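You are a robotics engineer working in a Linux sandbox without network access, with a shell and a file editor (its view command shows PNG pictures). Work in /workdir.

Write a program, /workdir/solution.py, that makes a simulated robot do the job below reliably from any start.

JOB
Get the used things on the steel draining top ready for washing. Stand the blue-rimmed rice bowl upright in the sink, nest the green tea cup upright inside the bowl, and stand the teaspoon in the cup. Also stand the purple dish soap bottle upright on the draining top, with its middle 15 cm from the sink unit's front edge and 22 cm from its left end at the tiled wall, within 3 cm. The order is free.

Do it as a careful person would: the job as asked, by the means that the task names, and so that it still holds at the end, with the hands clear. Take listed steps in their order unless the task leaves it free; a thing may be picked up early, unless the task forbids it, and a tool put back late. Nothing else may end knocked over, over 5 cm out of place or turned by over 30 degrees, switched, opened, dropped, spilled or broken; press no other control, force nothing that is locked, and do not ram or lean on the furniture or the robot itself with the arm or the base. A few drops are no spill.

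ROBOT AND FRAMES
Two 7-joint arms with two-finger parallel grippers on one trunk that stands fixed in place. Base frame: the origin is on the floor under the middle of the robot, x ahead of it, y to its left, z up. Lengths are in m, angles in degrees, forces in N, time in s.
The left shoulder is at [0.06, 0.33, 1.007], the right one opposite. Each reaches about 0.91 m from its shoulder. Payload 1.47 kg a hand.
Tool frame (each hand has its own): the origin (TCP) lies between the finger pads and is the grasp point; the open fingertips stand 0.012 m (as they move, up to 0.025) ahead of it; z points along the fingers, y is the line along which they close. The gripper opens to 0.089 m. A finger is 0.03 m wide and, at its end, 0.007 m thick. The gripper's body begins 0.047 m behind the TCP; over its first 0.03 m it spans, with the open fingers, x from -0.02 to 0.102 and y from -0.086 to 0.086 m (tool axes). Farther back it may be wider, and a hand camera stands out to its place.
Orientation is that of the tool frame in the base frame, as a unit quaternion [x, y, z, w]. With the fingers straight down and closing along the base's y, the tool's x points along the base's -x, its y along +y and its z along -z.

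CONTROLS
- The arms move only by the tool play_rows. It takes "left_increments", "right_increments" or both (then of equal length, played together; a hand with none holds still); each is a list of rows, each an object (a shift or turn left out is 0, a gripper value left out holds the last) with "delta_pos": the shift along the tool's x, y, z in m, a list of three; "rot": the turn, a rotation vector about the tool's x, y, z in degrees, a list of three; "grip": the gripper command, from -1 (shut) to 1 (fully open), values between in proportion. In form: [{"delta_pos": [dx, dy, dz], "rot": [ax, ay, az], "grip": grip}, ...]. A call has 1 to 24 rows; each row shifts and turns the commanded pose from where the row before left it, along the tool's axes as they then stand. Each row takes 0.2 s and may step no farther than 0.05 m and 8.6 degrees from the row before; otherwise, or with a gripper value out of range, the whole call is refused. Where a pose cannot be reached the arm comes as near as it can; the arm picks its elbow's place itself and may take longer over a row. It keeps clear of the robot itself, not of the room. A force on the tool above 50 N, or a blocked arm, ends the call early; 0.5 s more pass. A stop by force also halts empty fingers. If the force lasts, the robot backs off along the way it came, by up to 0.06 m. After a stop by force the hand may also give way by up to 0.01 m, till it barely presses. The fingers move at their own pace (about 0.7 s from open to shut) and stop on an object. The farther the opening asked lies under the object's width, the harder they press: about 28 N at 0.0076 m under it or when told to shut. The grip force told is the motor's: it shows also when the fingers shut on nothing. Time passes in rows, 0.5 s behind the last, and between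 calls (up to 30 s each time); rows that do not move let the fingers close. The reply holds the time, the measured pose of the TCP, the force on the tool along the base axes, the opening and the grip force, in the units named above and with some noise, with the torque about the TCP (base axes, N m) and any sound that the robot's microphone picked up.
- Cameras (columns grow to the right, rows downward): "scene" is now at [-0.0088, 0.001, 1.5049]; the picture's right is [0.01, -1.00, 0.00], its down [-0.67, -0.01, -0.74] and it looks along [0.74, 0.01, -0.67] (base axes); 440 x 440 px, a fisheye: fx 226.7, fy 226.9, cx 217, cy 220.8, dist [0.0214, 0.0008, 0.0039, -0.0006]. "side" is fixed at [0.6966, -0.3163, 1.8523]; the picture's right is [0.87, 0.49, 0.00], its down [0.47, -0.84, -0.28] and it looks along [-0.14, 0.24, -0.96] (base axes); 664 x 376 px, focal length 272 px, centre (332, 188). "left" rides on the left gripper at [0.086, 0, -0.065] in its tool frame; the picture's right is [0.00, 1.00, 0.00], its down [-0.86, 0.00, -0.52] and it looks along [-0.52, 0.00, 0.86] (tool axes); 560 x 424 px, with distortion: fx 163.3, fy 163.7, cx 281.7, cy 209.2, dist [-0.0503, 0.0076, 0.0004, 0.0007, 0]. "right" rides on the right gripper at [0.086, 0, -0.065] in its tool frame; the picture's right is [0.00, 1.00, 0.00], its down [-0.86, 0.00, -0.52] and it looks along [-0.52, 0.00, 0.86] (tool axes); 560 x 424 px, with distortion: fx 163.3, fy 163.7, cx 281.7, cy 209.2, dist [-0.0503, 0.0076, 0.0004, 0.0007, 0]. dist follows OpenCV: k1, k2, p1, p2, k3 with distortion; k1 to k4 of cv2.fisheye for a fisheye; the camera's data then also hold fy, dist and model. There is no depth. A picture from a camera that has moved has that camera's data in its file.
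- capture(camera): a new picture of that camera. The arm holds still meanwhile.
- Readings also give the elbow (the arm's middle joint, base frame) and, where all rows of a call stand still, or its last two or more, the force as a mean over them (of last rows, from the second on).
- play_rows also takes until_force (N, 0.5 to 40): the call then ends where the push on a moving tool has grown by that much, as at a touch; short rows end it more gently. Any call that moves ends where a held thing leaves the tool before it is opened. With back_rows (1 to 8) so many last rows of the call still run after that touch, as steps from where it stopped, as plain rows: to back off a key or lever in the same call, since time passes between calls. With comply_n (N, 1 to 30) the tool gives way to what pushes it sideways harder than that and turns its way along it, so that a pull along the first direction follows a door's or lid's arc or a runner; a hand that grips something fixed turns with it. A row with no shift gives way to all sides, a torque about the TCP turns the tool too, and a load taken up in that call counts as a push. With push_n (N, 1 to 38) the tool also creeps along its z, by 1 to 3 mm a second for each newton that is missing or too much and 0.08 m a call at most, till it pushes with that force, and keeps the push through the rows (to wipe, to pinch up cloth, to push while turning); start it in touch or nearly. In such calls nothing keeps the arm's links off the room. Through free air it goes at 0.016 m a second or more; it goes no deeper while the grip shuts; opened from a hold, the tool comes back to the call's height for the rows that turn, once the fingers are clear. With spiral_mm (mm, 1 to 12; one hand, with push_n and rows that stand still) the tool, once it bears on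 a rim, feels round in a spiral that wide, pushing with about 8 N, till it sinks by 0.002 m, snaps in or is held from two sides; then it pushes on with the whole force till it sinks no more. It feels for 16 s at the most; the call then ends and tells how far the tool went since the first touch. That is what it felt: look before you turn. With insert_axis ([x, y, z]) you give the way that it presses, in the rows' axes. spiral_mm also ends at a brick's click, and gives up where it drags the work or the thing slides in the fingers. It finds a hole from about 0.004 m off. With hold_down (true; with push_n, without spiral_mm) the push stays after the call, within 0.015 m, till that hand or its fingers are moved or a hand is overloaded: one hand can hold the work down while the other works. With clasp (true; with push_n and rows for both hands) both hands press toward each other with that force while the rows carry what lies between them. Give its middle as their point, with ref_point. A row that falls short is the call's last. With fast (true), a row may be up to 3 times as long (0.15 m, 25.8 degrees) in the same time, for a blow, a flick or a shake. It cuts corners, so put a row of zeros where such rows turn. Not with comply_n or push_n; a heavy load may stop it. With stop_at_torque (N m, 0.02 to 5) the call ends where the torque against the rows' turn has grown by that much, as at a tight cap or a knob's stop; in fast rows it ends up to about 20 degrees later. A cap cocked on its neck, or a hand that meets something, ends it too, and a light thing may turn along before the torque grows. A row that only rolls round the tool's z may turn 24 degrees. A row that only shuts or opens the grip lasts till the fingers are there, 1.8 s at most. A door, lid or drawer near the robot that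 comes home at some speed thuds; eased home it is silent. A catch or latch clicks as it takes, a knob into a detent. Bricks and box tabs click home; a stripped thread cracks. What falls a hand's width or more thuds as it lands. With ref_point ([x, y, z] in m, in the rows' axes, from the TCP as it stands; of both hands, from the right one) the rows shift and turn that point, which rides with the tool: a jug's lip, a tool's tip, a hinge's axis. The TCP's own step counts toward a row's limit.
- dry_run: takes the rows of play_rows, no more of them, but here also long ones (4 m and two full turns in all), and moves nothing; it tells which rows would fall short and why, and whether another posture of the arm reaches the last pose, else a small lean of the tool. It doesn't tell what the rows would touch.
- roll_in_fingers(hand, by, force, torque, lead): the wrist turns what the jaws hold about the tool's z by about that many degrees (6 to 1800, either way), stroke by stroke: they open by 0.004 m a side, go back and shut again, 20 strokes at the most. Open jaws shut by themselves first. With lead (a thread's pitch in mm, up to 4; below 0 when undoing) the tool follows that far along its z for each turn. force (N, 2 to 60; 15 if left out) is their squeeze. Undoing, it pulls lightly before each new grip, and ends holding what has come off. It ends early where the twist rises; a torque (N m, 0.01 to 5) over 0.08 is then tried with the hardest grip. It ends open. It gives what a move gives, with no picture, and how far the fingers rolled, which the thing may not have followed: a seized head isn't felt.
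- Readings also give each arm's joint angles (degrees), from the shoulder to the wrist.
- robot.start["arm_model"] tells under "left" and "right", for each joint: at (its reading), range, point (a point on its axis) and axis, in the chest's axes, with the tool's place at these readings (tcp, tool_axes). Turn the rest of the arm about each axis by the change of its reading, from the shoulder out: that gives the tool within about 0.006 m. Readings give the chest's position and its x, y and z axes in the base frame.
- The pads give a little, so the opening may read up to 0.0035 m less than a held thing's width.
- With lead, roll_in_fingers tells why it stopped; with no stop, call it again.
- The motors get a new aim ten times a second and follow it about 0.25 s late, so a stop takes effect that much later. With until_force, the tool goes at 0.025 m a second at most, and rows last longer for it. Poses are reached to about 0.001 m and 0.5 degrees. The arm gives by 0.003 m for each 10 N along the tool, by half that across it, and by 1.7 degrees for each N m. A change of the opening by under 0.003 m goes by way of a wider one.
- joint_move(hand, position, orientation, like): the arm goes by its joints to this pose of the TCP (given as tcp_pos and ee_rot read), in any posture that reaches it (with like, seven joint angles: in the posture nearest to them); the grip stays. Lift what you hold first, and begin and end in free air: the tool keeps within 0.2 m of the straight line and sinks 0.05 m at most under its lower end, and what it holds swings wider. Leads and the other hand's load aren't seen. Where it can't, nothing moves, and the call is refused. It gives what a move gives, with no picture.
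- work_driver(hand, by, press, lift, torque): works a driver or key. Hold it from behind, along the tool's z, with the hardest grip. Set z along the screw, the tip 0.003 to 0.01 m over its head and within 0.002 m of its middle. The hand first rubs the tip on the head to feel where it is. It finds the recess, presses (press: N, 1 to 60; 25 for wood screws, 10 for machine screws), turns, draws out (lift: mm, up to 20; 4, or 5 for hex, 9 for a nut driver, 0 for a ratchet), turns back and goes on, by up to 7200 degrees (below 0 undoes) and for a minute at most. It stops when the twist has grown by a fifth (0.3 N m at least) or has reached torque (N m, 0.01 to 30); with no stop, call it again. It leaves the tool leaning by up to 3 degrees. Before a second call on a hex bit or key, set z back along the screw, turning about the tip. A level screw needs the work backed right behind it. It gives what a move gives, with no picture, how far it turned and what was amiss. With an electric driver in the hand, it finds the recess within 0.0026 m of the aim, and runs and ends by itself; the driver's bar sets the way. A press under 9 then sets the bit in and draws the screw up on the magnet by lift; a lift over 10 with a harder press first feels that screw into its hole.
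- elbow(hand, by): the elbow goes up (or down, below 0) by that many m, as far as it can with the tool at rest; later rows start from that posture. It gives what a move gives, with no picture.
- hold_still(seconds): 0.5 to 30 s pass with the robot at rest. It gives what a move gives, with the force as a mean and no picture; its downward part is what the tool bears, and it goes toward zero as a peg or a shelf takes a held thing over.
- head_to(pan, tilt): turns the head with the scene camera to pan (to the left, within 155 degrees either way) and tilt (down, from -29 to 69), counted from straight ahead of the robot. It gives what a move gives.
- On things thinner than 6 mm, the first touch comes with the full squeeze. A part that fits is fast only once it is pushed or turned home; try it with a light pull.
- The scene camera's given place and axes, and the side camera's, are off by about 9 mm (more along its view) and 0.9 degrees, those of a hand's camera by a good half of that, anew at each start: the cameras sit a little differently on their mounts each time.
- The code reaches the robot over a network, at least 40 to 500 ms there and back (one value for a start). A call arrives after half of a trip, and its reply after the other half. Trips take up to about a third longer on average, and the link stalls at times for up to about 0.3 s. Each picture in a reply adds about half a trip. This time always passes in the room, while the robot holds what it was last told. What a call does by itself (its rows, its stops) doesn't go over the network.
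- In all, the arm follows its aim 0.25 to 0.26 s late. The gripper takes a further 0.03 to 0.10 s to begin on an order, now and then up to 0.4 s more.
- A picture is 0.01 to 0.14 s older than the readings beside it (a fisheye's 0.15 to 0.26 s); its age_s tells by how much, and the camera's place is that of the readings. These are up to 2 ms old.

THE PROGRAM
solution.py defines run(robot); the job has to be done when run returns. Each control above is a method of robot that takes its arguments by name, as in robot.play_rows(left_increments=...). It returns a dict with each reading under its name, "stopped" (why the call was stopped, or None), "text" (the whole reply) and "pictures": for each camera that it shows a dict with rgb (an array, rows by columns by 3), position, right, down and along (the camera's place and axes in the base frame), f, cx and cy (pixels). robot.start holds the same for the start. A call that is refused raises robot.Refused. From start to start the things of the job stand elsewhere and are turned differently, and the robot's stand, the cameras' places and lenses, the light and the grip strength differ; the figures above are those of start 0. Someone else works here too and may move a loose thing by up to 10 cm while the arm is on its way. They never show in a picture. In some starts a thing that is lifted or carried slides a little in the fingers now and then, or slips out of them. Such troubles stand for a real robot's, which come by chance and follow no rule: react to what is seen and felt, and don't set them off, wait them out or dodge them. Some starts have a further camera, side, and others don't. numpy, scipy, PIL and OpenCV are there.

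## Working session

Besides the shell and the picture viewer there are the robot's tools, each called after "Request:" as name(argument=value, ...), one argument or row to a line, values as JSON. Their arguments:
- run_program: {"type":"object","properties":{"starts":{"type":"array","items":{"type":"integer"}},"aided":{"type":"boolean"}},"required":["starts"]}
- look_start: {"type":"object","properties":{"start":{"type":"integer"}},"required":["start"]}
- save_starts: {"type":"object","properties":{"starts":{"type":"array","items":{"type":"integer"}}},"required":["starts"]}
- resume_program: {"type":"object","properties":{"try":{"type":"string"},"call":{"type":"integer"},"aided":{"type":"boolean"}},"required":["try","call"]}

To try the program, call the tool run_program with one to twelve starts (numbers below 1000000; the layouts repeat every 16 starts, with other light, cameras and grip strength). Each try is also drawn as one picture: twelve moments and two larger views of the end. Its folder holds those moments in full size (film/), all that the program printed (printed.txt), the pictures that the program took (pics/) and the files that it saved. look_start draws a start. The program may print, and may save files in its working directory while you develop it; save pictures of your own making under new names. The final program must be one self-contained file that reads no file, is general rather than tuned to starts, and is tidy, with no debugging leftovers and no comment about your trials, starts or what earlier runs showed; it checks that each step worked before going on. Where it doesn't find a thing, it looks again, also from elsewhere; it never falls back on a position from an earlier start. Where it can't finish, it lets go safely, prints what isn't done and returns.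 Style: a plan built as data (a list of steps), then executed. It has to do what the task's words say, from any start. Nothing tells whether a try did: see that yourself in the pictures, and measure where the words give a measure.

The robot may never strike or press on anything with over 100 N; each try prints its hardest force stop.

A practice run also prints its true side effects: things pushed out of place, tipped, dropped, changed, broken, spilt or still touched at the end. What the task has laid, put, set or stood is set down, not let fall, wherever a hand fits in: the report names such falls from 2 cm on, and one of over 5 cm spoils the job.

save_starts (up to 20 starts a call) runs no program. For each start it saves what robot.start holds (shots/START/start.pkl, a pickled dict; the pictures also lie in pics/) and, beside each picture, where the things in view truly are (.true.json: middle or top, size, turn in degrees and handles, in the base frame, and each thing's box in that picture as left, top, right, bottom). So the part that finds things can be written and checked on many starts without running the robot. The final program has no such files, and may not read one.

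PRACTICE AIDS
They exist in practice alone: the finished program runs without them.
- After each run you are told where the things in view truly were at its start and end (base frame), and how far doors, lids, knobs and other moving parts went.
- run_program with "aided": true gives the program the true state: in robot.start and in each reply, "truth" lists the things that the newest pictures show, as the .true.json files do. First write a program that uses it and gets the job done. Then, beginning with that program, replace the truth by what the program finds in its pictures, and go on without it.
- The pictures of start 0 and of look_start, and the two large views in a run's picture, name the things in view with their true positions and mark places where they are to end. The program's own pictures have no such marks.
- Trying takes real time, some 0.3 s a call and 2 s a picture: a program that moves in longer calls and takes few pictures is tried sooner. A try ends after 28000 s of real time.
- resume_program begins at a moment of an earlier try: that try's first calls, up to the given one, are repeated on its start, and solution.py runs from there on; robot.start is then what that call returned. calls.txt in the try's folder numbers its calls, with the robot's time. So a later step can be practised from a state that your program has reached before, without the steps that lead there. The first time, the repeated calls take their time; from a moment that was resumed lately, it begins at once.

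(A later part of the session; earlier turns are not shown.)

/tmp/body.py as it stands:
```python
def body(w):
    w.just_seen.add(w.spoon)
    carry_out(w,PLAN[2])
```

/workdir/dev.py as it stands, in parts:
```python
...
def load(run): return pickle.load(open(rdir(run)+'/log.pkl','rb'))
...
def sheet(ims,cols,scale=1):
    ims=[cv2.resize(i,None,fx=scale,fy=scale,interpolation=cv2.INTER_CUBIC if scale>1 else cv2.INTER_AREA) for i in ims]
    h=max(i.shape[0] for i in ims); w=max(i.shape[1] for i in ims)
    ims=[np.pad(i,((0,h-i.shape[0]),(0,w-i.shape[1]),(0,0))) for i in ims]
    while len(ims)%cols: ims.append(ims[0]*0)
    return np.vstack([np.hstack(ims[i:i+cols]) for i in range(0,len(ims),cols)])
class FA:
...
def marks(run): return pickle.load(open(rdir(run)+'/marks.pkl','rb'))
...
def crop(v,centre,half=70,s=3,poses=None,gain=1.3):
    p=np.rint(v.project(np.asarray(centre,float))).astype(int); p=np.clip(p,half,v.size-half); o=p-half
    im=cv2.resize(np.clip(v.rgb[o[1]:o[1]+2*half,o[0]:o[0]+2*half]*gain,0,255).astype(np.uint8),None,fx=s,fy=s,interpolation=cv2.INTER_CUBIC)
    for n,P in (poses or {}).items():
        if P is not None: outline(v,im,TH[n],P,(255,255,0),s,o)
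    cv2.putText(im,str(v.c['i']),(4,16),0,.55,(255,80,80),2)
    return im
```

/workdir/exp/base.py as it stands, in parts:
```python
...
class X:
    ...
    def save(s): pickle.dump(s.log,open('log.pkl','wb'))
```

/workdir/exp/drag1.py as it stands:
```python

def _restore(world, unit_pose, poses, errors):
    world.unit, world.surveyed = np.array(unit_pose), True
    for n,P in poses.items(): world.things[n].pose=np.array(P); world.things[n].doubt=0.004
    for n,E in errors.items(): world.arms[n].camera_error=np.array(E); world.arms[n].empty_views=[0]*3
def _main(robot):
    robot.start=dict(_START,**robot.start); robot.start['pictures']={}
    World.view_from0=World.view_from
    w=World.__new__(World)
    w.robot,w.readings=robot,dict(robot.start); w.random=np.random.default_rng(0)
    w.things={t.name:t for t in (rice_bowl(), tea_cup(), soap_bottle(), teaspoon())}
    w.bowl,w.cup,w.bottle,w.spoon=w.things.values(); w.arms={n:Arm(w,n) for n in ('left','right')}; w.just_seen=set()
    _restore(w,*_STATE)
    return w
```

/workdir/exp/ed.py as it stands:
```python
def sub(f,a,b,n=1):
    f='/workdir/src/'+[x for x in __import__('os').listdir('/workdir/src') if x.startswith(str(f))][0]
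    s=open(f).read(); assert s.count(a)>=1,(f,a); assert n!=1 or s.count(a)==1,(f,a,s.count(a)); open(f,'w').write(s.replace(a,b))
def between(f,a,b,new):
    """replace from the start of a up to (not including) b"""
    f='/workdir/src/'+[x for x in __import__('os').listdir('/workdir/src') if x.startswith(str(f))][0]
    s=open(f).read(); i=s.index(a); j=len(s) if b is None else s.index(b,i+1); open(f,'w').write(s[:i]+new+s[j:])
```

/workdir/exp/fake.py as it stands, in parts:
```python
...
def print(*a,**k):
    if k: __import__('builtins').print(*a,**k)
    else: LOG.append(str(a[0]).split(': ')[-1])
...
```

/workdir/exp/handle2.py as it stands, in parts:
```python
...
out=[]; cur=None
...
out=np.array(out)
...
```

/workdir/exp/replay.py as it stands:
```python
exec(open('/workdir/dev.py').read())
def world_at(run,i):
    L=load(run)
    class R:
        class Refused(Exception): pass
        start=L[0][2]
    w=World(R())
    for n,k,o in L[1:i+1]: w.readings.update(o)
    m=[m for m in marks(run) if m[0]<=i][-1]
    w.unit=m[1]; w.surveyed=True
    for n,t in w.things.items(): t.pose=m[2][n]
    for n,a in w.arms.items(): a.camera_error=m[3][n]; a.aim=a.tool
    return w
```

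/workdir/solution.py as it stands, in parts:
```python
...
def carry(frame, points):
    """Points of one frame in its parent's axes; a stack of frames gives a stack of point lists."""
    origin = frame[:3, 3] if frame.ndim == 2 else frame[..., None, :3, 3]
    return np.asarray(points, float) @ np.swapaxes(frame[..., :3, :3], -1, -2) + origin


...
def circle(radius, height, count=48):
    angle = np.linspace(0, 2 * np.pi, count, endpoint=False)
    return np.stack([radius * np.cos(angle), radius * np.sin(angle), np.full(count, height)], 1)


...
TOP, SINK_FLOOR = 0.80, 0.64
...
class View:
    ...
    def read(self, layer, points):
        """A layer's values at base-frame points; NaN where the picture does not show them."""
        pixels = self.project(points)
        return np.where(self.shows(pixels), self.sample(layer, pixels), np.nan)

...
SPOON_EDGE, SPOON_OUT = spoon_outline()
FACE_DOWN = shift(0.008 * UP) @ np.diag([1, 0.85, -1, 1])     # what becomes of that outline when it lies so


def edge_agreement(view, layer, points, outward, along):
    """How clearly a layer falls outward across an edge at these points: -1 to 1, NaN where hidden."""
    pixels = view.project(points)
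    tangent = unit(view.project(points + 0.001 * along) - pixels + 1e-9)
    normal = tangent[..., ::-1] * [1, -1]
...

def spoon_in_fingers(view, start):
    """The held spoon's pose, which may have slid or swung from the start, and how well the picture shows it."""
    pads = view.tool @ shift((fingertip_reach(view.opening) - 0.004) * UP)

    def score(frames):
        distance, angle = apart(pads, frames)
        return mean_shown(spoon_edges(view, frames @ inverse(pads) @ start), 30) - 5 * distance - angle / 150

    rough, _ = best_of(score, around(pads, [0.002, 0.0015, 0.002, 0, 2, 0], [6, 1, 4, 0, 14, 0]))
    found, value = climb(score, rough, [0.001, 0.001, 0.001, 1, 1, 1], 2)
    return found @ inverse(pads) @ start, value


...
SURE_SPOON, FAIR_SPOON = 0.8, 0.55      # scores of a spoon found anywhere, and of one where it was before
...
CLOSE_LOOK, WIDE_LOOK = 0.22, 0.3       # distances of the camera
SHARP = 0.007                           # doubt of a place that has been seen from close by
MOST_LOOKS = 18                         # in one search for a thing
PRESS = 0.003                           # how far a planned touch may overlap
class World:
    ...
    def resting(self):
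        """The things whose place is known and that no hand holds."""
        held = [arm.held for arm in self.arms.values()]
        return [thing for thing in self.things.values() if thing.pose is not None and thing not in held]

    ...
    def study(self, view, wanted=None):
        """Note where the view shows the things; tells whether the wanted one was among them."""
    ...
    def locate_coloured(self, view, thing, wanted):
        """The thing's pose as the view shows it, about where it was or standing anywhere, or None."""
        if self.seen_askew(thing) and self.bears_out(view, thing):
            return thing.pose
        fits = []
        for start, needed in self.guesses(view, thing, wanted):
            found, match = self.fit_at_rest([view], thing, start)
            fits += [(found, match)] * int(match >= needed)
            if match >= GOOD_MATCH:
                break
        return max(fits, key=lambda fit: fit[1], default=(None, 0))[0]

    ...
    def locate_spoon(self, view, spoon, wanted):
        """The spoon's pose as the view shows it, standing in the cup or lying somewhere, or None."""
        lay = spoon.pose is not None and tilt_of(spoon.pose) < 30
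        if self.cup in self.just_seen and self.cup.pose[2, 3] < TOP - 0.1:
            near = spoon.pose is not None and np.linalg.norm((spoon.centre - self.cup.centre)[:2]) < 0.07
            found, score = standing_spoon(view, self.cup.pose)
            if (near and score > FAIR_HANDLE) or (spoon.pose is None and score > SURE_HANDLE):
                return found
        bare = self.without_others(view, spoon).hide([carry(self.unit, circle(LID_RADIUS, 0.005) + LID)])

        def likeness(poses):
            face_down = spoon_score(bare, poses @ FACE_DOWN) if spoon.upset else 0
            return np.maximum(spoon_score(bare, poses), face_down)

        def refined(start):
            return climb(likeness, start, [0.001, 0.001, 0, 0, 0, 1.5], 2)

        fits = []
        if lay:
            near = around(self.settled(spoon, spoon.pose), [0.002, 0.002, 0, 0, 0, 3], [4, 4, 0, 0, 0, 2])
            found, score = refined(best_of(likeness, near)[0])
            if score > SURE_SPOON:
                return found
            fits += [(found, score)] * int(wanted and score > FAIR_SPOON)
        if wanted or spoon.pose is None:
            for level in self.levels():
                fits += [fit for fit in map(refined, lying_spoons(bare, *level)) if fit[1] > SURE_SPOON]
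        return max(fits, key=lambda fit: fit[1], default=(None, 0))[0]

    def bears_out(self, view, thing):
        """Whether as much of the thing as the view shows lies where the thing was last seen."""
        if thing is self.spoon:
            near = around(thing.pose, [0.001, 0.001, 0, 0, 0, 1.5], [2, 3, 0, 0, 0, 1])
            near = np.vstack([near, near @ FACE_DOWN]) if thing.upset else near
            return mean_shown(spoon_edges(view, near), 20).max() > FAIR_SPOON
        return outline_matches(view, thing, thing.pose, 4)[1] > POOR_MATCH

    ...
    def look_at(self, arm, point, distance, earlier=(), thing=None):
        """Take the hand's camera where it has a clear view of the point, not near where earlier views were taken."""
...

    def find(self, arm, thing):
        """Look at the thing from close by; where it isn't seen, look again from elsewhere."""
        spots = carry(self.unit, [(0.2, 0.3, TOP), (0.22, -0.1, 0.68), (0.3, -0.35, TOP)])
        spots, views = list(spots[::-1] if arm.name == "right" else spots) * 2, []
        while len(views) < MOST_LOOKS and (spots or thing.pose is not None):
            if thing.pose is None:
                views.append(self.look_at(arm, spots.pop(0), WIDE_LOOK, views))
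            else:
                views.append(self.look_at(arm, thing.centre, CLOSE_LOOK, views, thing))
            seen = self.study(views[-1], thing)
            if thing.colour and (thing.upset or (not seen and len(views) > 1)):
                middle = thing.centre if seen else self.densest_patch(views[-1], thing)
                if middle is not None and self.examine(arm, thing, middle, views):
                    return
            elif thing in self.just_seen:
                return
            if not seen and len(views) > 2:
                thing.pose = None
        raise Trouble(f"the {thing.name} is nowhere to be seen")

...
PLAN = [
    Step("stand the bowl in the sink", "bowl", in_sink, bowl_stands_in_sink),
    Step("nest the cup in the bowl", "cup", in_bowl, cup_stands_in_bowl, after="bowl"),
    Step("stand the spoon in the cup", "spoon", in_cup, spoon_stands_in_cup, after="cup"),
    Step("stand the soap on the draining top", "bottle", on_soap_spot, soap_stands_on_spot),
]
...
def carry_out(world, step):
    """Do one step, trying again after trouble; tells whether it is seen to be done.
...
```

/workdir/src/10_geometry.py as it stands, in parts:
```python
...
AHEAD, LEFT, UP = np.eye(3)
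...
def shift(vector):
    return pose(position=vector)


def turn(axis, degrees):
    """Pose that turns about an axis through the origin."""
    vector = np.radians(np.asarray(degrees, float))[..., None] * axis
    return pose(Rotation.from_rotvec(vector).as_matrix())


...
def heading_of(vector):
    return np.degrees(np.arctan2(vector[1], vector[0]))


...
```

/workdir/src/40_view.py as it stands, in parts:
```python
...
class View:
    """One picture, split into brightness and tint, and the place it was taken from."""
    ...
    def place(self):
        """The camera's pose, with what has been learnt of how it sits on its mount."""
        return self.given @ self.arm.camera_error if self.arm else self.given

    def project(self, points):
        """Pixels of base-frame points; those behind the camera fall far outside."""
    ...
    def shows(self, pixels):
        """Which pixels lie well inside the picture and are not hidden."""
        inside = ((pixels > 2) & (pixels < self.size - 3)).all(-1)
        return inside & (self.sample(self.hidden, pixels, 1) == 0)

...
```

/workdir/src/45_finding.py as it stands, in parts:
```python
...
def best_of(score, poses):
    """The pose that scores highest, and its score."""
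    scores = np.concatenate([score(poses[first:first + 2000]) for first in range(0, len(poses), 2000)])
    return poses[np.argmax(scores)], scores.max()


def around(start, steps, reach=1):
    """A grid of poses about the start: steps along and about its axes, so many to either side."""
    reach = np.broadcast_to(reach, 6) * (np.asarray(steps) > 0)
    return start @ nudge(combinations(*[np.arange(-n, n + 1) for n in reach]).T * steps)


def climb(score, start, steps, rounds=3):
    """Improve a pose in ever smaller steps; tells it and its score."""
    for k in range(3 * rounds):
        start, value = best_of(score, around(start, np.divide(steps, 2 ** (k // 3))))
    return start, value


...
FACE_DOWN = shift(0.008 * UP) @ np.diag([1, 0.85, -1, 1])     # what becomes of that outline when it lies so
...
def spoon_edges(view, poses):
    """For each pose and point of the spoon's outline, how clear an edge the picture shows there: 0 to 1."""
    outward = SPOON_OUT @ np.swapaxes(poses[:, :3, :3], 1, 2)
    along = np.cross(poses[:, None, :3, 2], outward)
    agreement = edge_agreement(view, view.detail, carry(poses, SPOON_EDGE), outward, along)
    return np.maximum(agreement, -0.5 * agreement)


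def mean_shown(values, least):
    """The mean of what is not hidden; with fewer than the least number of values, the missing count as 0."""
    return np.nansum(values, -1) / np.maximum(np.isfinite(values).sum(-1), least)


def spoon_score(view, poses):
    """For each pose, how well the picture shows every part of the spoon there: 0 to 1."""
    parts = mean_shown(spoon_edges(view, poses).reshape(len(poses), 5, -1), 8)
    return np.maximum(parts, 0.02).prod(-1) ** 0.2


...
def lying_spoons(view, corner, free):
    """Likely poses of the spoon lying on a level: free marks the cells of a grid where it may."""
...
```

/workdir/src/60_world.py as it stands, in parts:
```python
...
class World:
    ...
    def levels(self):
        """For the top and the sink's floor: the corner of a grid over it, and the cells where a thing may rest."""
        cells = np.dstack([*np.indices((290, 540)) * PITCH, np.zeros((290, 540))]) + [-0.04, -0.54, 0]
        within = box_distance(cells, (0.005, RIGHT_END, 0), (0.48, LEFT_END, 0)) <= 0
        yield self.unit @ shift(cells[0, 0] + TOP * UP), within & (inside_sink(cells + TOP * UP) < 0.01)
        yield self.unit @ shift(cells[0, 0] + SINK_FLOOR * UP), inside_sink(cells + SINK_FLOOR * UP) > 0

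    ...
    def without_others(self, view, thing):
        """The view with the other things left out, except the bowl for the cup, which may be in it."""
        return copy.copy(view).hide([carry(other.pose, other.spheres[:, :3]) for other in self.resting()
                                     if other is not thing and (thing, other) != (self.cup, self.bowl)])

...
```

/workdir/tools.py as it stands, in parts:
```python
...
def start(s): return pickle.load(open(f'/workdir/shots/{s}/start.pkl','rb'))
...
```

View /workdir/pics/t.png

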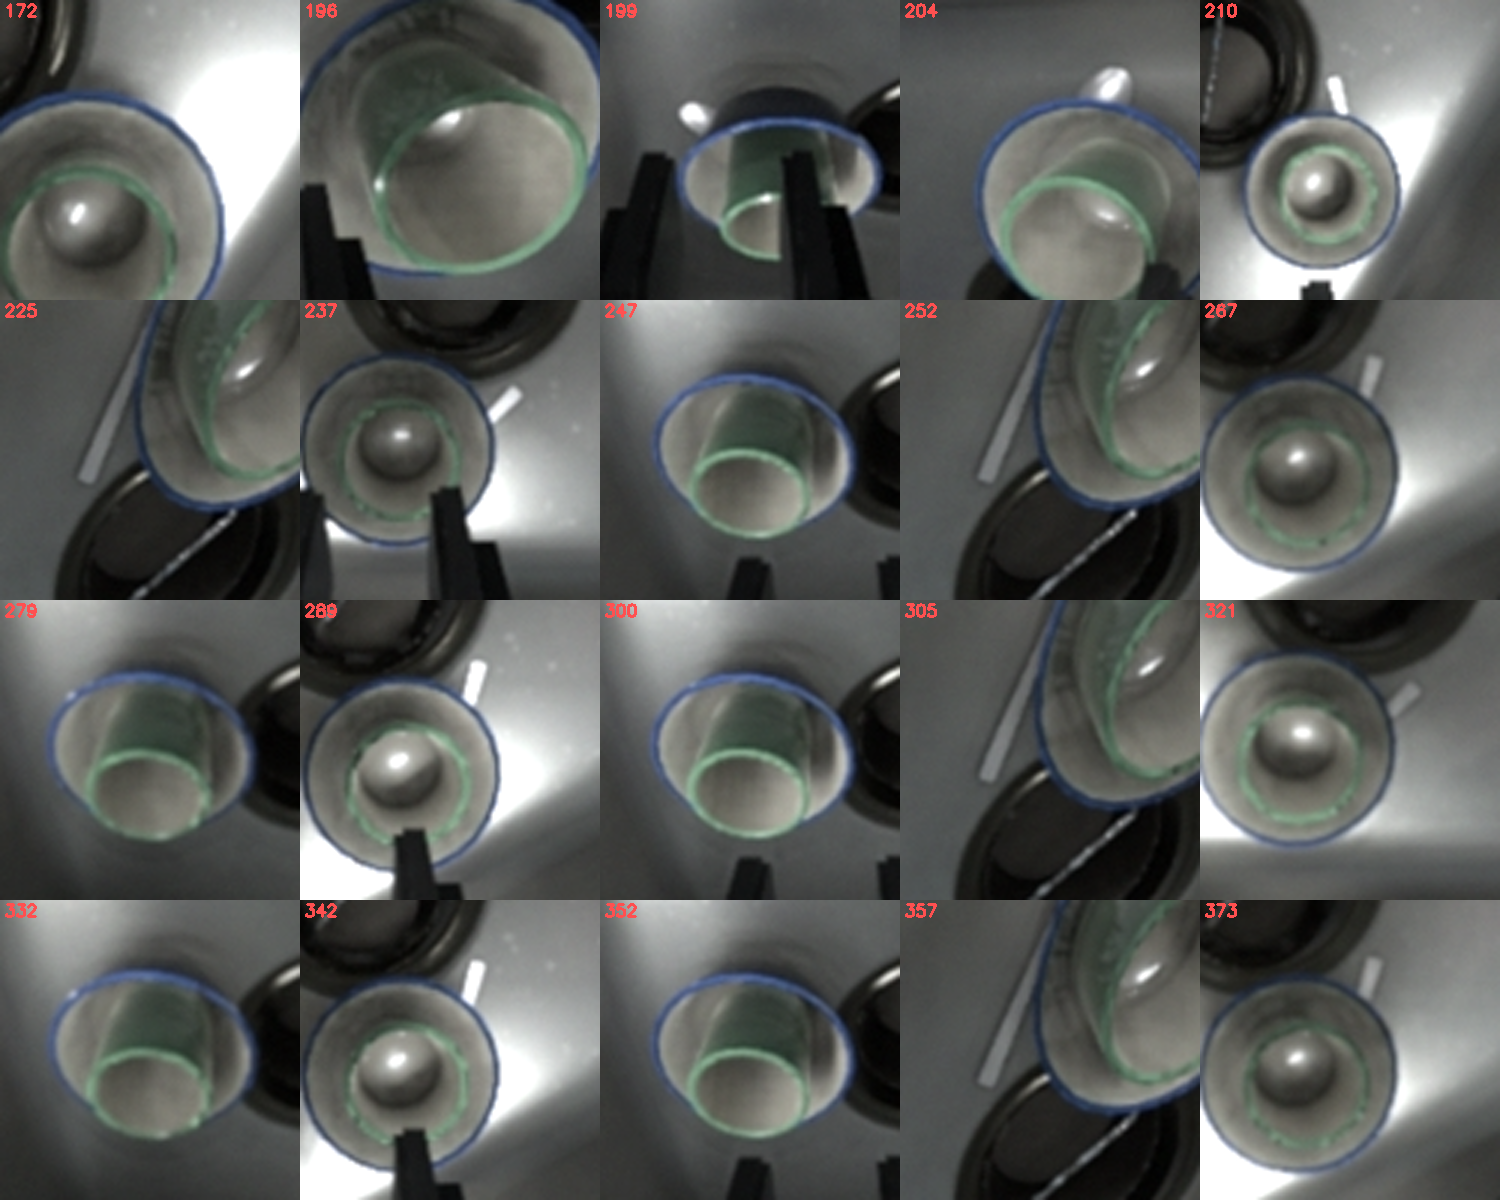

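```bash
cd /workdir && cat exp/mkresume.py; sed -n 188,197p runs/025_start6/calls.txt; cat exp/fake.py
```

```text
# usage: mkresume.py RUN CALL body.py  -> solution.py that rebuilds the world as it was at that call and runs body(world)
exec(open('/workdir/dev.py').read())
run,i,body=sys.argv[1],int(sys.argv[2]),sys.argv[3]
L=load(run); st=dict(L[0][2])
for n,k,o in L[1:i+1]: st.update(o)
st={k:v for k,v in st.items() if k not in('pictures','truth','text')}
m=[m for m in marks(run) if m[0]<=i][-1]
src=''.join(open(f).read() for f in sorted(glob.glob('/workdir/src/*.py')))+open('/workdir/exp/rec.py').read()
src+='\n_START=%r\n_STATE=%r\n'%(json.loads(json.dumps(st,default=lambda a:np.asarray(a).tolist())),(m[1].tolist(),{n:P.tolist() for n,P in m[2].items() if P is not None},{n:E.tolist() for n,E in m[3].items()}))
src+=open('/workdir/exp/drag1.py').read()+open(body).read()+'\ndef _run(r): body(_main(r))\n'
open('/workdir/solution.py','w').write(src)
188 430.6 s play_rows
189 433.4 s play_rows
190 437.3 s play_rows
191 438.6 s play_rows
192 440.4 s play_rows
193 442.1 s play_rows
194 444.8 s joint_move
195 446.3 s hold_still
196 446.8 s capture
197 453.6 s joint_move
# kinematic stand-in that runs the real step logic with perfect perception
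exec(open('/workdir/exp/offline.py').read().split("if __name__")[0])
LOG=[]; dbg=lambda *a: None
def _go(a,poses):
    q=a.joints
    for T in poses:
        for _ in range(3): q=a.model.approach(q[None],T[None])[0]
    setq(a.world,a,q); a.world.just_seen.clear()
    if a.held: a.world.truth[a.held.name]=a.tool@a.in_hand
def _trace(a,poses,push_n=None,**k):
    if len(a.while_clear(poses))<len(poses): raise Trouble('no room to go on')
    before=a.tool; _go(a,poses)
    if push_n:
        w=a.world; th=min(w.things.values(),key=lambda t: t.distance(before[:3,3]+0.02*before[:3,2]))
        d=(a.tool-before)[:3,3]*[1,1,0]; P=w.truth[th.name]
        if th is w.cup: ax=unit(P[:3,2]*[1,1,0]); d=0.5*d+0.5*ax*(d@ax)
        w.truth[th.name]=shift(d)@P; LOG.append('draw %s'%np.round(d[:2],3))
def _feel(a,T,force=3.0,step=0.004):
    hit=step==0.001 or force==2.5
    if step==0.001: T=shift(0.005*UP)@T
    if force==2.5: T=a.down
    _trace(a,[blend(a.aim,T,u) for u in np.linspace(0,1,8)]); return hit
def _width(a,*ws):
    a.width=ws[-1]; o=a.want.width if len(ws)==2 and ws[-1]==0 and ws[0]==a.want.width+0.004 else ws[-1]
    a.world.readings[a.name+'_opening']=o; return o
Arm.trace,Arm.feel,Arm.set_width=_trace,_feel,_width
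def _study(w,v,wanted=None):
    for t in w.things.values():
        if all(a.held is not t for a in w.arms.values()):
            t.pose=w.truth[t.name]; t.doubt=0.004
            if t is wanted: w.just_seen.add(t)
    return True
class _V:
    def __init__(s,a): s.place=a.tool@CAMERA_MOUNT
World.study=_study; World.picture=lambda w,a:_V(a); World.bears_out=lambda *a:True
def _hold(w,a): a.held.pose=a.tool@a.in_hand; return 1
World.check_hold=_hold
_lu,_rf,_pu,_lg=line_up,reach_for,pick_up,let_go
def line_up(a,p,pl): a.down=_lu(a,p,pl); return a.down
def reach_for(a,t,g,q): a.want=g; return _rf(a,t,g,q)
def pick_up(a,t,p): _pu(a,t,p); LOG.append('pick %s %s w%.3f %.1f'%(a.name[0],desc(a.tool),p.grip.width,p.cost))
def let_go(a,t,wd,upset):
    if a.held: P=a.tool@a.in_hand; LOG.append('set %s t%d'%(np.round(a.world.on_unit(carry(P,t.middle)),2),tilt_of(P)))
    _lg(a,t,wd,upset)
def print(*a,**k):
    if k: __import__('builtins').print(*a,**k)
    else: LOG.append(str(a[0]).split(': ')[-1])
def world_for(s,seed=0,done=()):
    w=mk(s); w.random=np.random.default_rng(seed)
    for st in PLAN:
        if st.thing in done:
            P=st.places(w); w.things[st.thing].pose=P.poses[np.argmin(P.costs+w.random.uniform(0,.01,len(P.costs)))]
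    w.truth={n:t.pose for n,t in w.things.items()}
    w.surveyed=False
    for a in list(w.arms.values())[::-1]: persist(park,a)
    w.surveyed=True; LOG.clear()
    return w
def drop(w,th,where,rest,rng):
    """a random resting pose that touches nothing"""
    while where=='drain':
        tilt=rng.uniform(45,145); off=rng.uniform(0.01,0.035); h=rng.uniform(0,360)
        R=turn(UP,h)@turn(AHEAD,tilt); ax=unit(R[:3,2]*[1,1,0])*np.sign(90-tilt)
        c=DRAIN*[1,1,0]+off*ax+rng.uniform(0.644,0.654)*UP
        P=w.unit@shift(c)@R@shift(-th.middle)
        if w.bowl.distance(carry(P,th.spheres[:,:3])).min()>0.003: th.pose=w.truth[th.name]=P; LOG.append('tilt %d'%tilt); return c
    for _ in range(5000):
        x,y=rng.uniform((0.02,-0.45),(0.45,0.48)) if where!='left' else rng.uniform((0.08,0.03),(0.36,0.11))
        if where=='right': y=rng.uniform(-0.42,-0.2)
        lv=SINK_FLOOR if where!='top' else TOP
        P=turn(UP,rng.uniform(0,360))@rest; P=w.unit@shift([*([x,y]-carry(P,th.middle)[:2]),lv])@P
        pts=w.on_unit(carry(P,th.spheres[:,:3])); c=w.on_unit(carry(P,th.middle))
        if where=='top':
            if (surface_distance(c*[1,1,0]+(TOP-0.03)*UP)>-0.02): continue
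        elif (inside_sink(pts)<th.spheres[:,3]).any() or np.linalg.norm((c-DRAIN)[:2])<DRAIN_RADIUS: continue
        r=w.room_for(th,P[None])[0]
        if r>-0.003 and (where!='near' or r<0.008): th.pose=w.truth[th.name]=P; return c
MOST_TRIES=4
def trial(s,name,where,rest,seed):
    order=[st.thing for st in PLAN]; w=world_for(s,seed,order[:order.index(name)]); th=w.things[name]
    c=drop(w,th,where,th.rests[rest],np.random.default_rng(seed)); t=time.time(); ax=np.diff(carry(th.pose,th.ends),axis=0)[0]
    ok=carry_out(w,PLAN[order.index(name)])
    L=[k for k,_ in itertools.groupby(LOG)]
    print('OK  ' if ok else 'FAIL',s,name,where,rest,seed,np.round(c[:2],3),'ax%d'%heading_of(ax),'%.0fs'%(time.time()-t),'|',' ; '.join(L)[:260],flush=True)
    return ok
if __name__=='__main__':
    name,where,rest=sys.argv[1],sys.argv[2],int(sys.argv[3])
    for seed in range(int(sys.argv[4]),int(sys.argv[5])): trial(seed%16,name,where,rest,seed)
```

```bash
cd /workdir && cat exp/drag1.py && python - <<'E'
exec(open('exp/ed.py').read())
between(60,'''    def find(self, arm, thing):''','''            seen = self.study(views[-1], thing)''','''    def search_spots(self, arm, thing):
        """Points to look at for a lost thing: all over the unit and, for the spoon, under the bowl's rim."""
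        spots = list(carry(self.unit, [(0.2, 0.3, TOP), (0.22, -0.1, 0.68), (0.3, -0.35, TOP)]))
        spots = spots[::-1] if arm.name == "right" else spots
        covered = thing is self.spoon and self.bowl in self.resting()
        return spots + (list(carry(self.bowl.pose, circle(0.04, 0, 6))) if covered else []) + spots

    def find(self, arm, thing):
        """Look at the thing from close by; where it isn't seen, look again from elsewhere."""
        spots, views = self.search_spots(arm, thing), []
        while len(views) < MOST_LOOKS and (spots or thing.pose is not None):
            if thing.pose is None:
                views.append(self.look_at(arm, spots.pop(0), WIDE_LOOK, views))
            else:
                views.append(self.look_at(arm, thing.centre, CLOSE_LOOK, views, thing))
''')
sub(60,'MOST_LOOKS = 18 ','MOST_LOOKS = 24 ')
E
cat > exp/b_spoon.py <<'E'
def body(w):
    global MOST_TRIES
    MOST_TRIES=4
    w.spoon.upset=True; w.spoon.pose=None
    print(carry_out(w,PLAN[2]))
E
python exp/mkresume.py 25_6 196 exp/b_spoon.py && python -m py_compile solution.py
```

```text
def _restore(world, unit_pose, poses, errors):
    world.unit, world.surveyed = np.array(unit_pose), True
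    for n,P in poses.items(): world.things[n].pose=np.array(P); world.things[n].doubt=0.004
    for n,E in errors.items(): world.arms[n].camera_error=np.array(E); world.arms[n].empty_views=[0]*3
def _main(robot):
    robot.start=dict(_START,**robot.start); robot.start['pictures']={}
    World.view_from0=World.view_from
    w=World.__new__(World)
    w.robot,w.readings=robot,dict(robot.start); w.random=np.random.default_rng(0)
    w.things={t.name:t for t in (rice_bowl(), tea_cup(), soap_bottle(), teaspoon())}
    w.bowl,w.cup,w.bottle,w.spoon=w.things.values(); w.arms={n:Arm(w,n) for n in ('left','right')}; w.just_seen=set()
    _restore(w,*_STATE)
    return w
```

Request:
resume_program(
  try="025_start6",
  call=196,
  aided=true,
)

```text
start 6: the program ran to its end; ended at 1079 s after 218 calls; force stops 0; side effects: bench spoon was dropped, not set down; bench cup was dropped, not set down; picture: runs/026_start6/film.png
truly, at the start (base frame, m): used rice bowl middle [0.418, 0.184, 0.831], turned -87.0 degrees; sink bowl top [0.59, -0.146, 0.64], turned -90.0 degrees; tea cup middle [0.578, 0.197, 0.839], turned 66.0 degrees; teaspoon middle [0.438, 0.298, 0.802], turned 19.0 degrees; dish soap bottle middle [0.784, -0.461, 0.894], turned -55.0 degrees; draining top top [0.55, 0.32, 0.8], turned -90.0 degrees; heater outlet lever middle [0.652, -0.124, 0.94], turned to 0.0 degrees (shut 0.0, open 70.0); heater ignition button middle [0.738, 0.05, 1.093], slid to -0.0 (shut 0.0, open 0.005); heater outlet hose middle [0.711, -0.022, 0.988], turned to 0.0 degrees (shut 0.0, open 40.0); heater temperature dial middle [0.753, 0.05, 1.093], turned to 100.0 degrees (shut 0.0, open 200.0); net sponge middle [0.514, -0.472, 1.163], turned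 -85.0 degrees
truly, at the end (base frame, m): used rice bowl middle [0.515, -0.103, 0.671], turned -44.0 degrees; sink bowl top [0.59, -0.146, 0.64], turned -90.0 degrees; tea cup middle [0.515, -0.105, 0.687], turned 88.0 degrees; teaspoon middle [0.501, -0.142, 0.643], turned 135.0 degrees; dish soap bottle middle [0.784, -0.461, 0.894], turned -55.0 degrees; draining top top [0.55, 0.32, 0.8], turned -90.0 degrees; heater outlet lever middle [0.652, -0.124, 0.94], turned to 0.0 degrees (shut 0.0, open 70.0); net sponge middle [0.514, -0.472, 1.163], turned -85.0 degrees; cold tap spout middle [0.771, -0.235, 0.922], turned to 0.0 degrees (shut 0.0, open 100.0); heater outlet hose middle [0.711, -0.022, 0.988], turned to 0.0 degrees (shut 0.0, open 40.0); cold tap handle middle [0.845, -0.185, 1.042], turned to 0.0 degrees (shut 0.0, open 150.0); heater water valve middle [0.845, -0.131, 1.049], turned to 180.0 degrees (shut 0.0, open 180.0); heater ignition button middle [0.738, 0.05, 1.093], slid to -0.0 (shut 0.0, open 0.005); heater temperature dial middle [0.753, 0.05, 1.093], turned to 100.0 degrees (shut 0.0, open 200.0)
truly, parts that move: heater outlet lever turns from 0 (shut) to 70 (open) degrees: 0 at the start, 0 to 0 on the way, 0 at the end; heater ignition button slides from 0 (shut) to 5 (open) mm: -0 at the start, -0 to -0 on the way, -0 at the end; heater outlet hose turns from 0 (shut) to 40 (open) degrees: 0 at the start, 0 to 0 on the way, 0 at the end; heater temperature dial turns from 0 (shut) to 200 (open) degrees: 100 at the start, 100 to 100 on the way, 100 at the end; cold tap spout turns from 0 (shut) to 100 (open) degrees: 0 at the start, 0 to 0 on the way, 0 at the end; heater water valve turns from 0 (shut) to 180 (open) degrees: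 180 at the start, 180 to 180 on the way, 180 at the end; cold tap handle turns from 0 (shut) to 150 (open) degrees: 0 at the start, 0 to 0 on the way, 0 at the end; heater capacity slider slides from 0 (shut) to 32 (open) mm: 32 at the start, 32 to 32 on the way, 32 at the end
stand the spoon in the cup: the spoon is nowhere to be seen
stand the spoon in the cup: the spoon is nowhere to be seen
stand the spoon in the cup: the spoon is nowhere to be seen
stand the spoon in the cup: the spoon is nowhere to be seen
stand the spoon in the cup: the spoon is nowhere to be seen
False
```

```bash
cd /workdir && grep -v "bottle\|cup \[" runs/026_start6/dbg.txt | head -50 | cut -c1-150; cat > /tmp/a.py <<'E'
exec(open('/workdir/dev.py').read())
L=load('26_6'); M=marks('26_6')
L0=load('25_6')
st=dict(L0[0][2])
for n,k,o in L0[1:197]: st.update(o)
ims=[]; out=[]
P=shift([0.501,-0.142,0.64])@turn(UP,135)
for i,(n,k,o) in enumerate(L[1:],1):
    if n=='capture':
        a=FA(k['camera']); a.st=dict(st); a.camera_error=M[0][3][a.name]
        v=View(o['pictures'][a.name],a); v.rgb=o['pictures'][a.name]['rgb']; v.c={'i':i}
        c=P[:3,3]
        if np.linalg.norm(v.place[:3,3]-c)<0.42 and v.shows(v.project(c)[None])[0]:
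            ims.append(crop(v,c,50,3)); out.append(v)
    else: st.update(o)
print(len(ims)); save('t',sheet(ims[:20],5))
E
python /tmp/a.py
```

```text
[  3  451.3] study spoon False 4.7s
[  3  451.3]       bowl [0.5144, -0.1019, 0.64] h-108 t0 d4.0 err [-0.6, 1.1, -0.5] true yaw -44.0 tilt 0
[  6  461.5] study spoon False 4.5s
[ 10  472.0] study spoon False 3.9s
[ 13  480.1] study spoon False 4.1s
[ 16  489.3] study spoon False 4.3s
[ 21  504.3] study spoon False 4.2s
[ 24  512.8] study spoon False 5.4s
[ 27  523.0] study spoon False 3.9s
[ 32  536.9] study spoon False 3.9s
[ 37  550.5] study spoon False 3.5s
[ 40  558.7] study spoon False 3.4s
[ 43  566.4] study spoon False 3.5s
[ 48  579.7] study spoon False 3.4s
[ 52  588.9] study spoon False 3.8s
[ 55  596.9] study spoon False 3.8s
[ 59  607.9] study spoon False 4.8s
[ 62  617.6] study spoon False 4.1s
[ 67  630.3] study spoon False 3.7s
[ 70  638.4] study spoon False 5.3s
[ 73  647.8] study spoon False 3.9s
[ 77  658.4] study spoon False 4.3s
[ 81  670.8] study spoon False 3.9s
[ 84  679.7] study spoon False 4.2s
[ 88  690.6] study spoon False 4.0s
[ 92  703.4] study spoon False 5.1s
[ 95  713.9] study spoon False 4.8s
[ 99  724.9] study spoon False 5.5s
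[102  734.7] study spoon False 4.8s
[105  745.4] study spoon False 5.1s
[110  761.3] study spoon False 4.1s
[113  769.6] study spoon False 4.5s
[116  778.6] study spoon False 4.3s
[120  791.3] study spoon False 4.7s
[124  804.3] study spoon False 5.4s
[127  815.2] study spoon False 4.6s
[130  824.3] study spoon False 4.0s
[135  838.6] study spoon False 3.6s
[139  849.0] study spoon False 3.9s
[142  856.8] study spoon False 4.4s
[146  868.5] study spoon False 4.8s
[149  878.4] study spoon False 3.9s
[153  889.4] study spoon False 4.0s
[156  897.6] study spoon False 4.8s
[159  906.6] study spoon False 4.2s
[163  918.0] study spoon False 4.9s
[167  931.4] study spoon False 4.6s
[170  941.0] study spoon False 3.7s
[174  951.0] study spoon False 4.3s
[179  964.6] study spoon False 5.2s
35
```

View /workdir/pics/t.png

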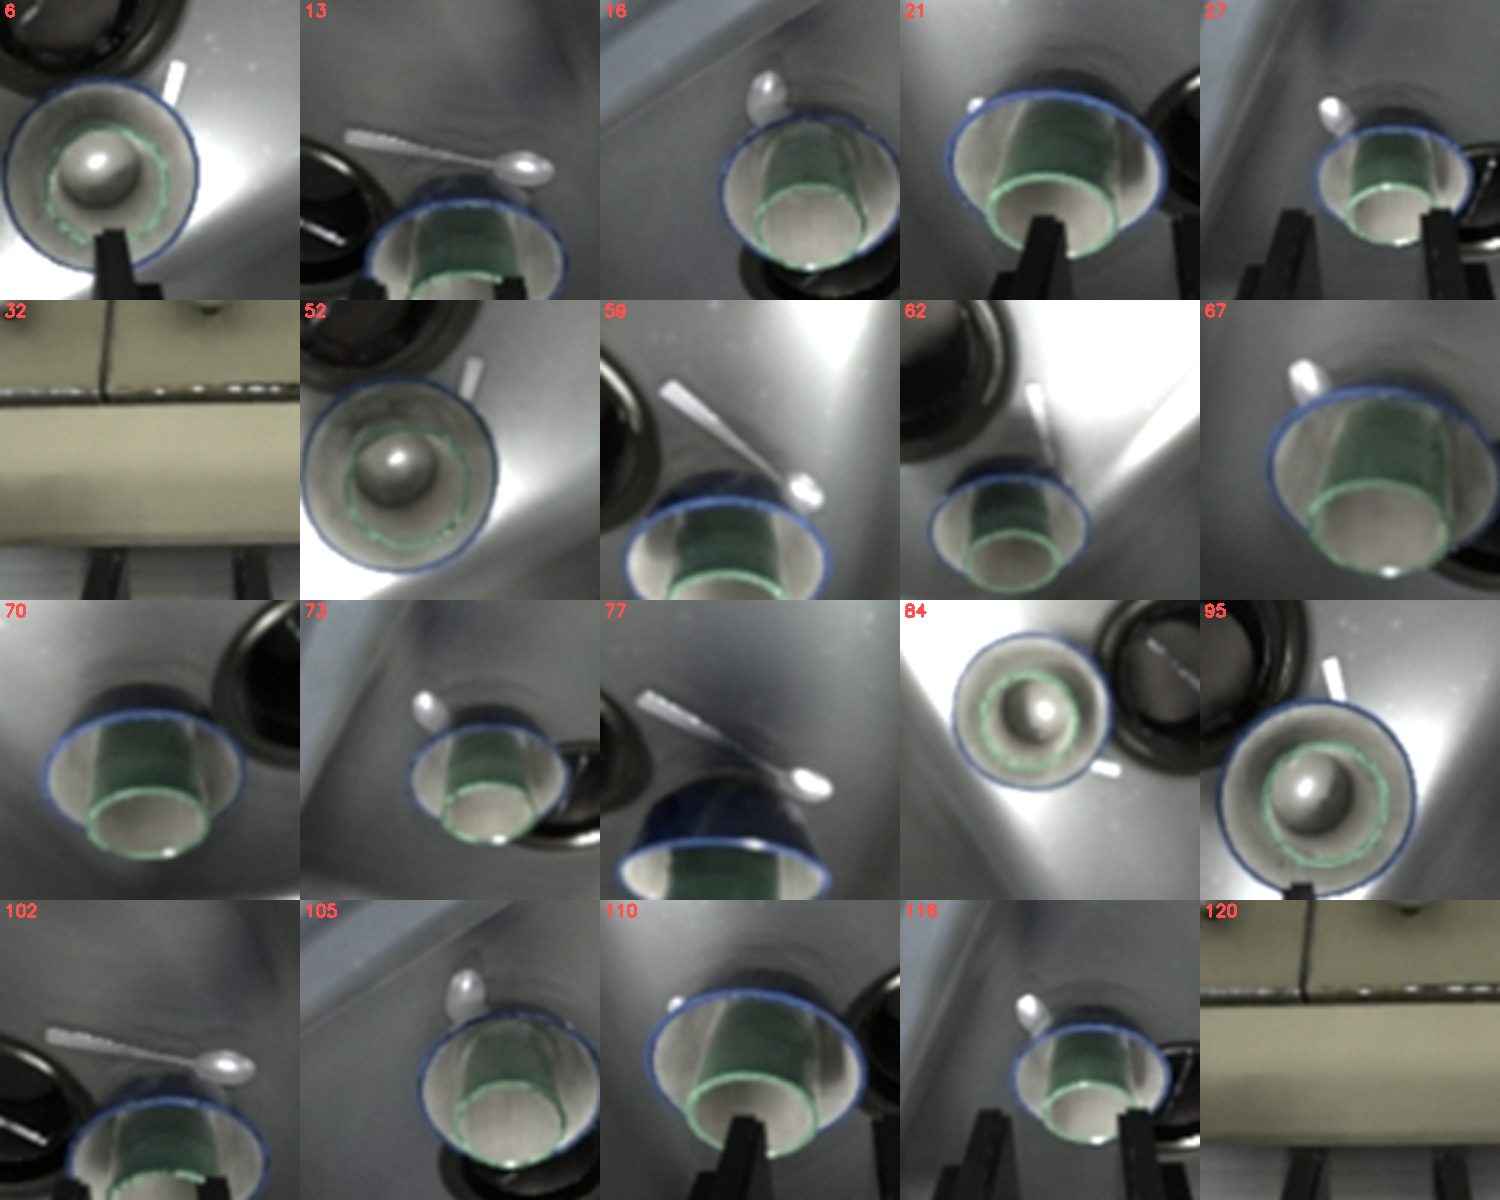

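```bash
cd /workdir && cat > /tmp/b.py <<'E'
exec(open('/tmp/a.py').read().split('print(len')[0])
w=world_at('25_6',196); w.bowl.pose=M[0][2]['bowl']
ims=[]
for v in out:
    if v.c['i'] not in (13,59,77,102): continue
    bare=w.without_others(v,w.spoon)
    for nm,vv in (('bare',bare),('all',v)):
      for fd,F in (('up',np.eye(4)),('down',FACE_DOWN)):
        like=lambda poses: spoon_score(vv,poses@F)
        st0,_=best_of(like,around(P,[0.002,0.002,0,0,0,3],[4,4,0,0,0,2]))
        f,s=climb(like,st0,[0.001,0.001,0,0,0,1.5],2)
        e=spoon_edges(vv,(f@F)[None]).reshape(5,-1)
        print(v.c['i'],nm,fd,'%.2f'%s,np.round((f-P)[:2,3]*1000,1),mean_shown(e,8),np.isfinite(e).sum(1))
        if nm=='all' and fd=='down':
            im=crop(v,P[:3,3],45,7,{'spoon':f@F}); ims.append(im)
    lv=list(w.levels())[1]
    print('  cands',[(np.round((c-P)[:2,3]*1000).tolist(),round(heading_of(c[:3,0]))) for c in lying_spoons(bare,*lv)])
save('t',sheet(ims,2))
E
sed -i 's#/workdir/dev.py#/workdir/exp/replay.py#' /tmp/a.py; python /tmp/b.py
```

```text
13 bare up 0.71 [ 2.2 -2.1] [0.841  0.8455 0.8499 0.4337 0.6918] [12 12 12  4 12]
13 bare down 0.88 [0.  1.4] [0.9059 0.933  0.8625 0.8038 0.9264] [12 12 12 10 12]
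13 all up 0.79 [ 0.7 -1.5] [0.8689 0.8513 0.8815 0.6831 0.6818] [12 12 12 12 12]
13 all down 0.88 [0.3 1.1] [0.9063 0.9343 0.8464 0.7706 0.9386] [12 12 12 12 12]
  cands [([2.0, -1.0], 138), ([122.0, -33.0], -72), ([10.0, 7.0], 150), ([112.0, 3.0], 108), ([18.0, -21.0], -48), ([166.0, -60.0], 36), ([70.0, -51.0], 144), ([64.0, -59.0], 132)]
59 bare up 0.44 [-0.3 -3.2] [0.6924 0.7616 0.2845 0.3339 0.3198] [12 12 12  4 12]
59 bare down 0.57 [ 0.7 -1.4] [0.936  0.8605 0.7793 0.1062 0.8866] [12 12 12  2 12]
59 all up 0.63 [ 5.3 -4.6] [0.8853 0.9044 0.7161 0.3496 0.5104] [12 12 12 12 12]
59 all down 0.81 [ 1.1 -1.8] [0.9428 0.8677 0.7685 0.5887 0.9201] [12 12 12 12 12]
  cands [([2.0, -3.0], 132), ([136.0, -36.0], 102), ([164.0, 46.0], -36), ([66.0, -43.0], 126), ([194.0, -34.0], 72), ([198.0, -6.0], 96), ([18.0, -21.0], -48), ([34.0, -31.0], -42)]
77 bare up 0.75 [ 4.2 -7.1] [0.827  0.7884 0.8641 0.6589 0.6188] [12 12 12 11 12]
77 bare down 0.80 [ 1.1 -1. ] [0.82   0.8463 0.8114 0.6272 0.9053] [12 12 12 12 12]
77 all up 0.75 [ 4.2 -7.1] [0.827  0.7884 0.8641 0.6732 0.6188] [12 12 12 12 12]
77 all down 0.80 [ 1.1 -1. ] [0.82   0.8463 0.8114 0.6272 0.9053] [12 12 12 12 12]
  cands [([2.0, -5.0], 132), ([114.0, -13.0], 108), ([166.0, 46.0], -6), ([170.0, 62.0], -24), ([16.0, -21.0], -48), ([114.0, -25.0], -78), ([68.0, -49.0], -30), ([26.0, -31.0], -48)]
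102 bare up 0.73 [ 1.8 -1.7] [0.8525 0.9055 0.8188 0.4795 0.6621] [12 12 12  5 12]
102 bare down 0.84 [-0.4  1. ] [0.859  0.8501 0.8799 0.7008 0.9103] [12 12 12 12 12]
102 all up 0.79 [ 1.1 -2.5] [0.9327 0.8654 0.8223 0.6753 0.6867] [12 12 12 12 12]
102 all down 0.84 [-0.4  1. ] [0.859  0.8501 0.8799 0.7008 0.9103] [12 12 12 12 12]
  cands [([2.0, -1.0], 138), ([122.0, -31.0], -72), ([198.0, -10.0], 66), ([16.0, -19.0], -48), ([112.0, 3.0], 108), ([134.0, 28.0], -66), ([164.0, -62.0], 36), ([194.0, -32.0], -84)]
```

View /workdir/pics/t.png

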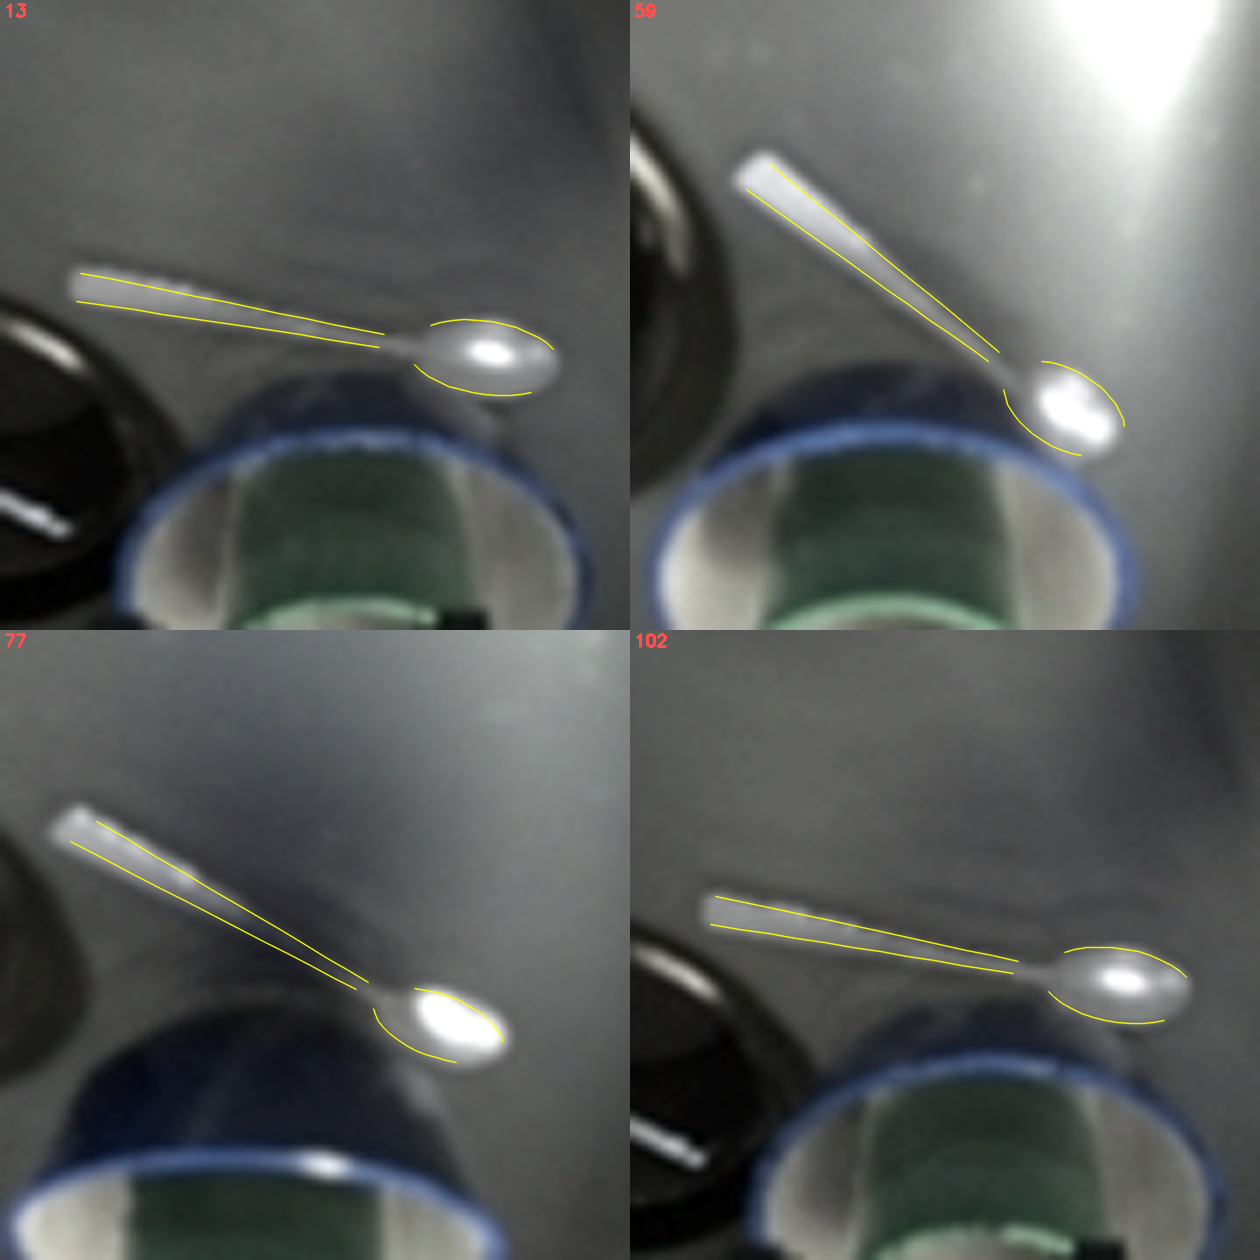

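```bash
cd /workdir && python - <<'E'
exec(open('exp/ed.py').read())
sub(45,'''FACE_DOWN = shift(0.008 * UP) @ np.diag([1, 0.85, -1, 1])     # what becomes of that outline when it lies so
''','''FACE_DOWN = shift(0.008 * UP) @ np.diag([1, 0.85, -1, 1])     # what becomes of that outline when it lies so


def faces_of(spoon):
    """The ways in which the spoon's outline may lie."""
    return [np.eye(4), FACE_DOWN] if spoon.upset else [np.eye(4)]
''')
sub(45,'''def spoon_in_fingers(view, start):''','''def fit_spoon(view, starts, face):
    """The pose of the spoon, lying on that face near the best of these starts, and its score."""
    def score(poses):
        return spoon_score(view, poses @ face)

    return climb(score, best_of(score, starts)[0], [0.001, 0.001, 0, 0, 0, 1.5], 2)


def spoon_in_fingers(view, start):''')
between(60,'''        def likeness(poses):
            face_down''','''        fits = []
        if lay:''','''        def refined(starts):
            return max((fit_spoon(bare, starts, face) for face in faces_of(spoon)), key=lambda fit: fit[1])

''')
sub(60,'''            found, score = refined(best_of(likeness, near)[0])''','''            found, score = refined(near)''')
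sub(60,'''                fits += [fit for fit in map(refined, lying_spoons(bare, *level)) if fit[1] > SURE_SPOON]''','''                guesses = [refined(start[None]) for start in lying_spoons(bare, *level)]
                fits += [fit for fit in guesses if fit[1] > SURE_SPOON]''')
sub(60,'''            near = np.vstack([near, near @ FACE_DOWN]) if thing.upset else near
            return mean_shown(spoon_edges(view, near), 20).max() > FAIR_SPOON''','''            return max(mean_shown(spoon_edges(view, near @ face), 20).max() for face in faces_of(thing)) > FAIR_SPOON''')
E
cat > /tmp/b.py <<'E'
exec(open('/tmp/a.py').read().split('print(len')[0])
w=world_at('25_6',196); w.bowl.pose=M[0][2]['bowl']; w.spoon.upset=True
for v in out[:22]:
    w.spoon.pose=None
    f=w.locate_spoon(v,w.spoon,True)
    print(v.c['i'], None if f is None else np.round((f-P)[:3,3]*1000,1))
E
python /tmp/b.py; python exp/mkresume.py 25_6 196 exp/b_spoon.py && python -m py_compile solution.py
```

```text
6 None
13 [-0.2  1.1 -0. ]
16 None
21 None
27 None
32 None
52 None
59 None
62 None
67 None
70 None
73 None
77 None
84 None
95 None
102 [-0.2  1.1 -0. ]
105 None
110 None
116 None
120 None
127 None
139 None
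```

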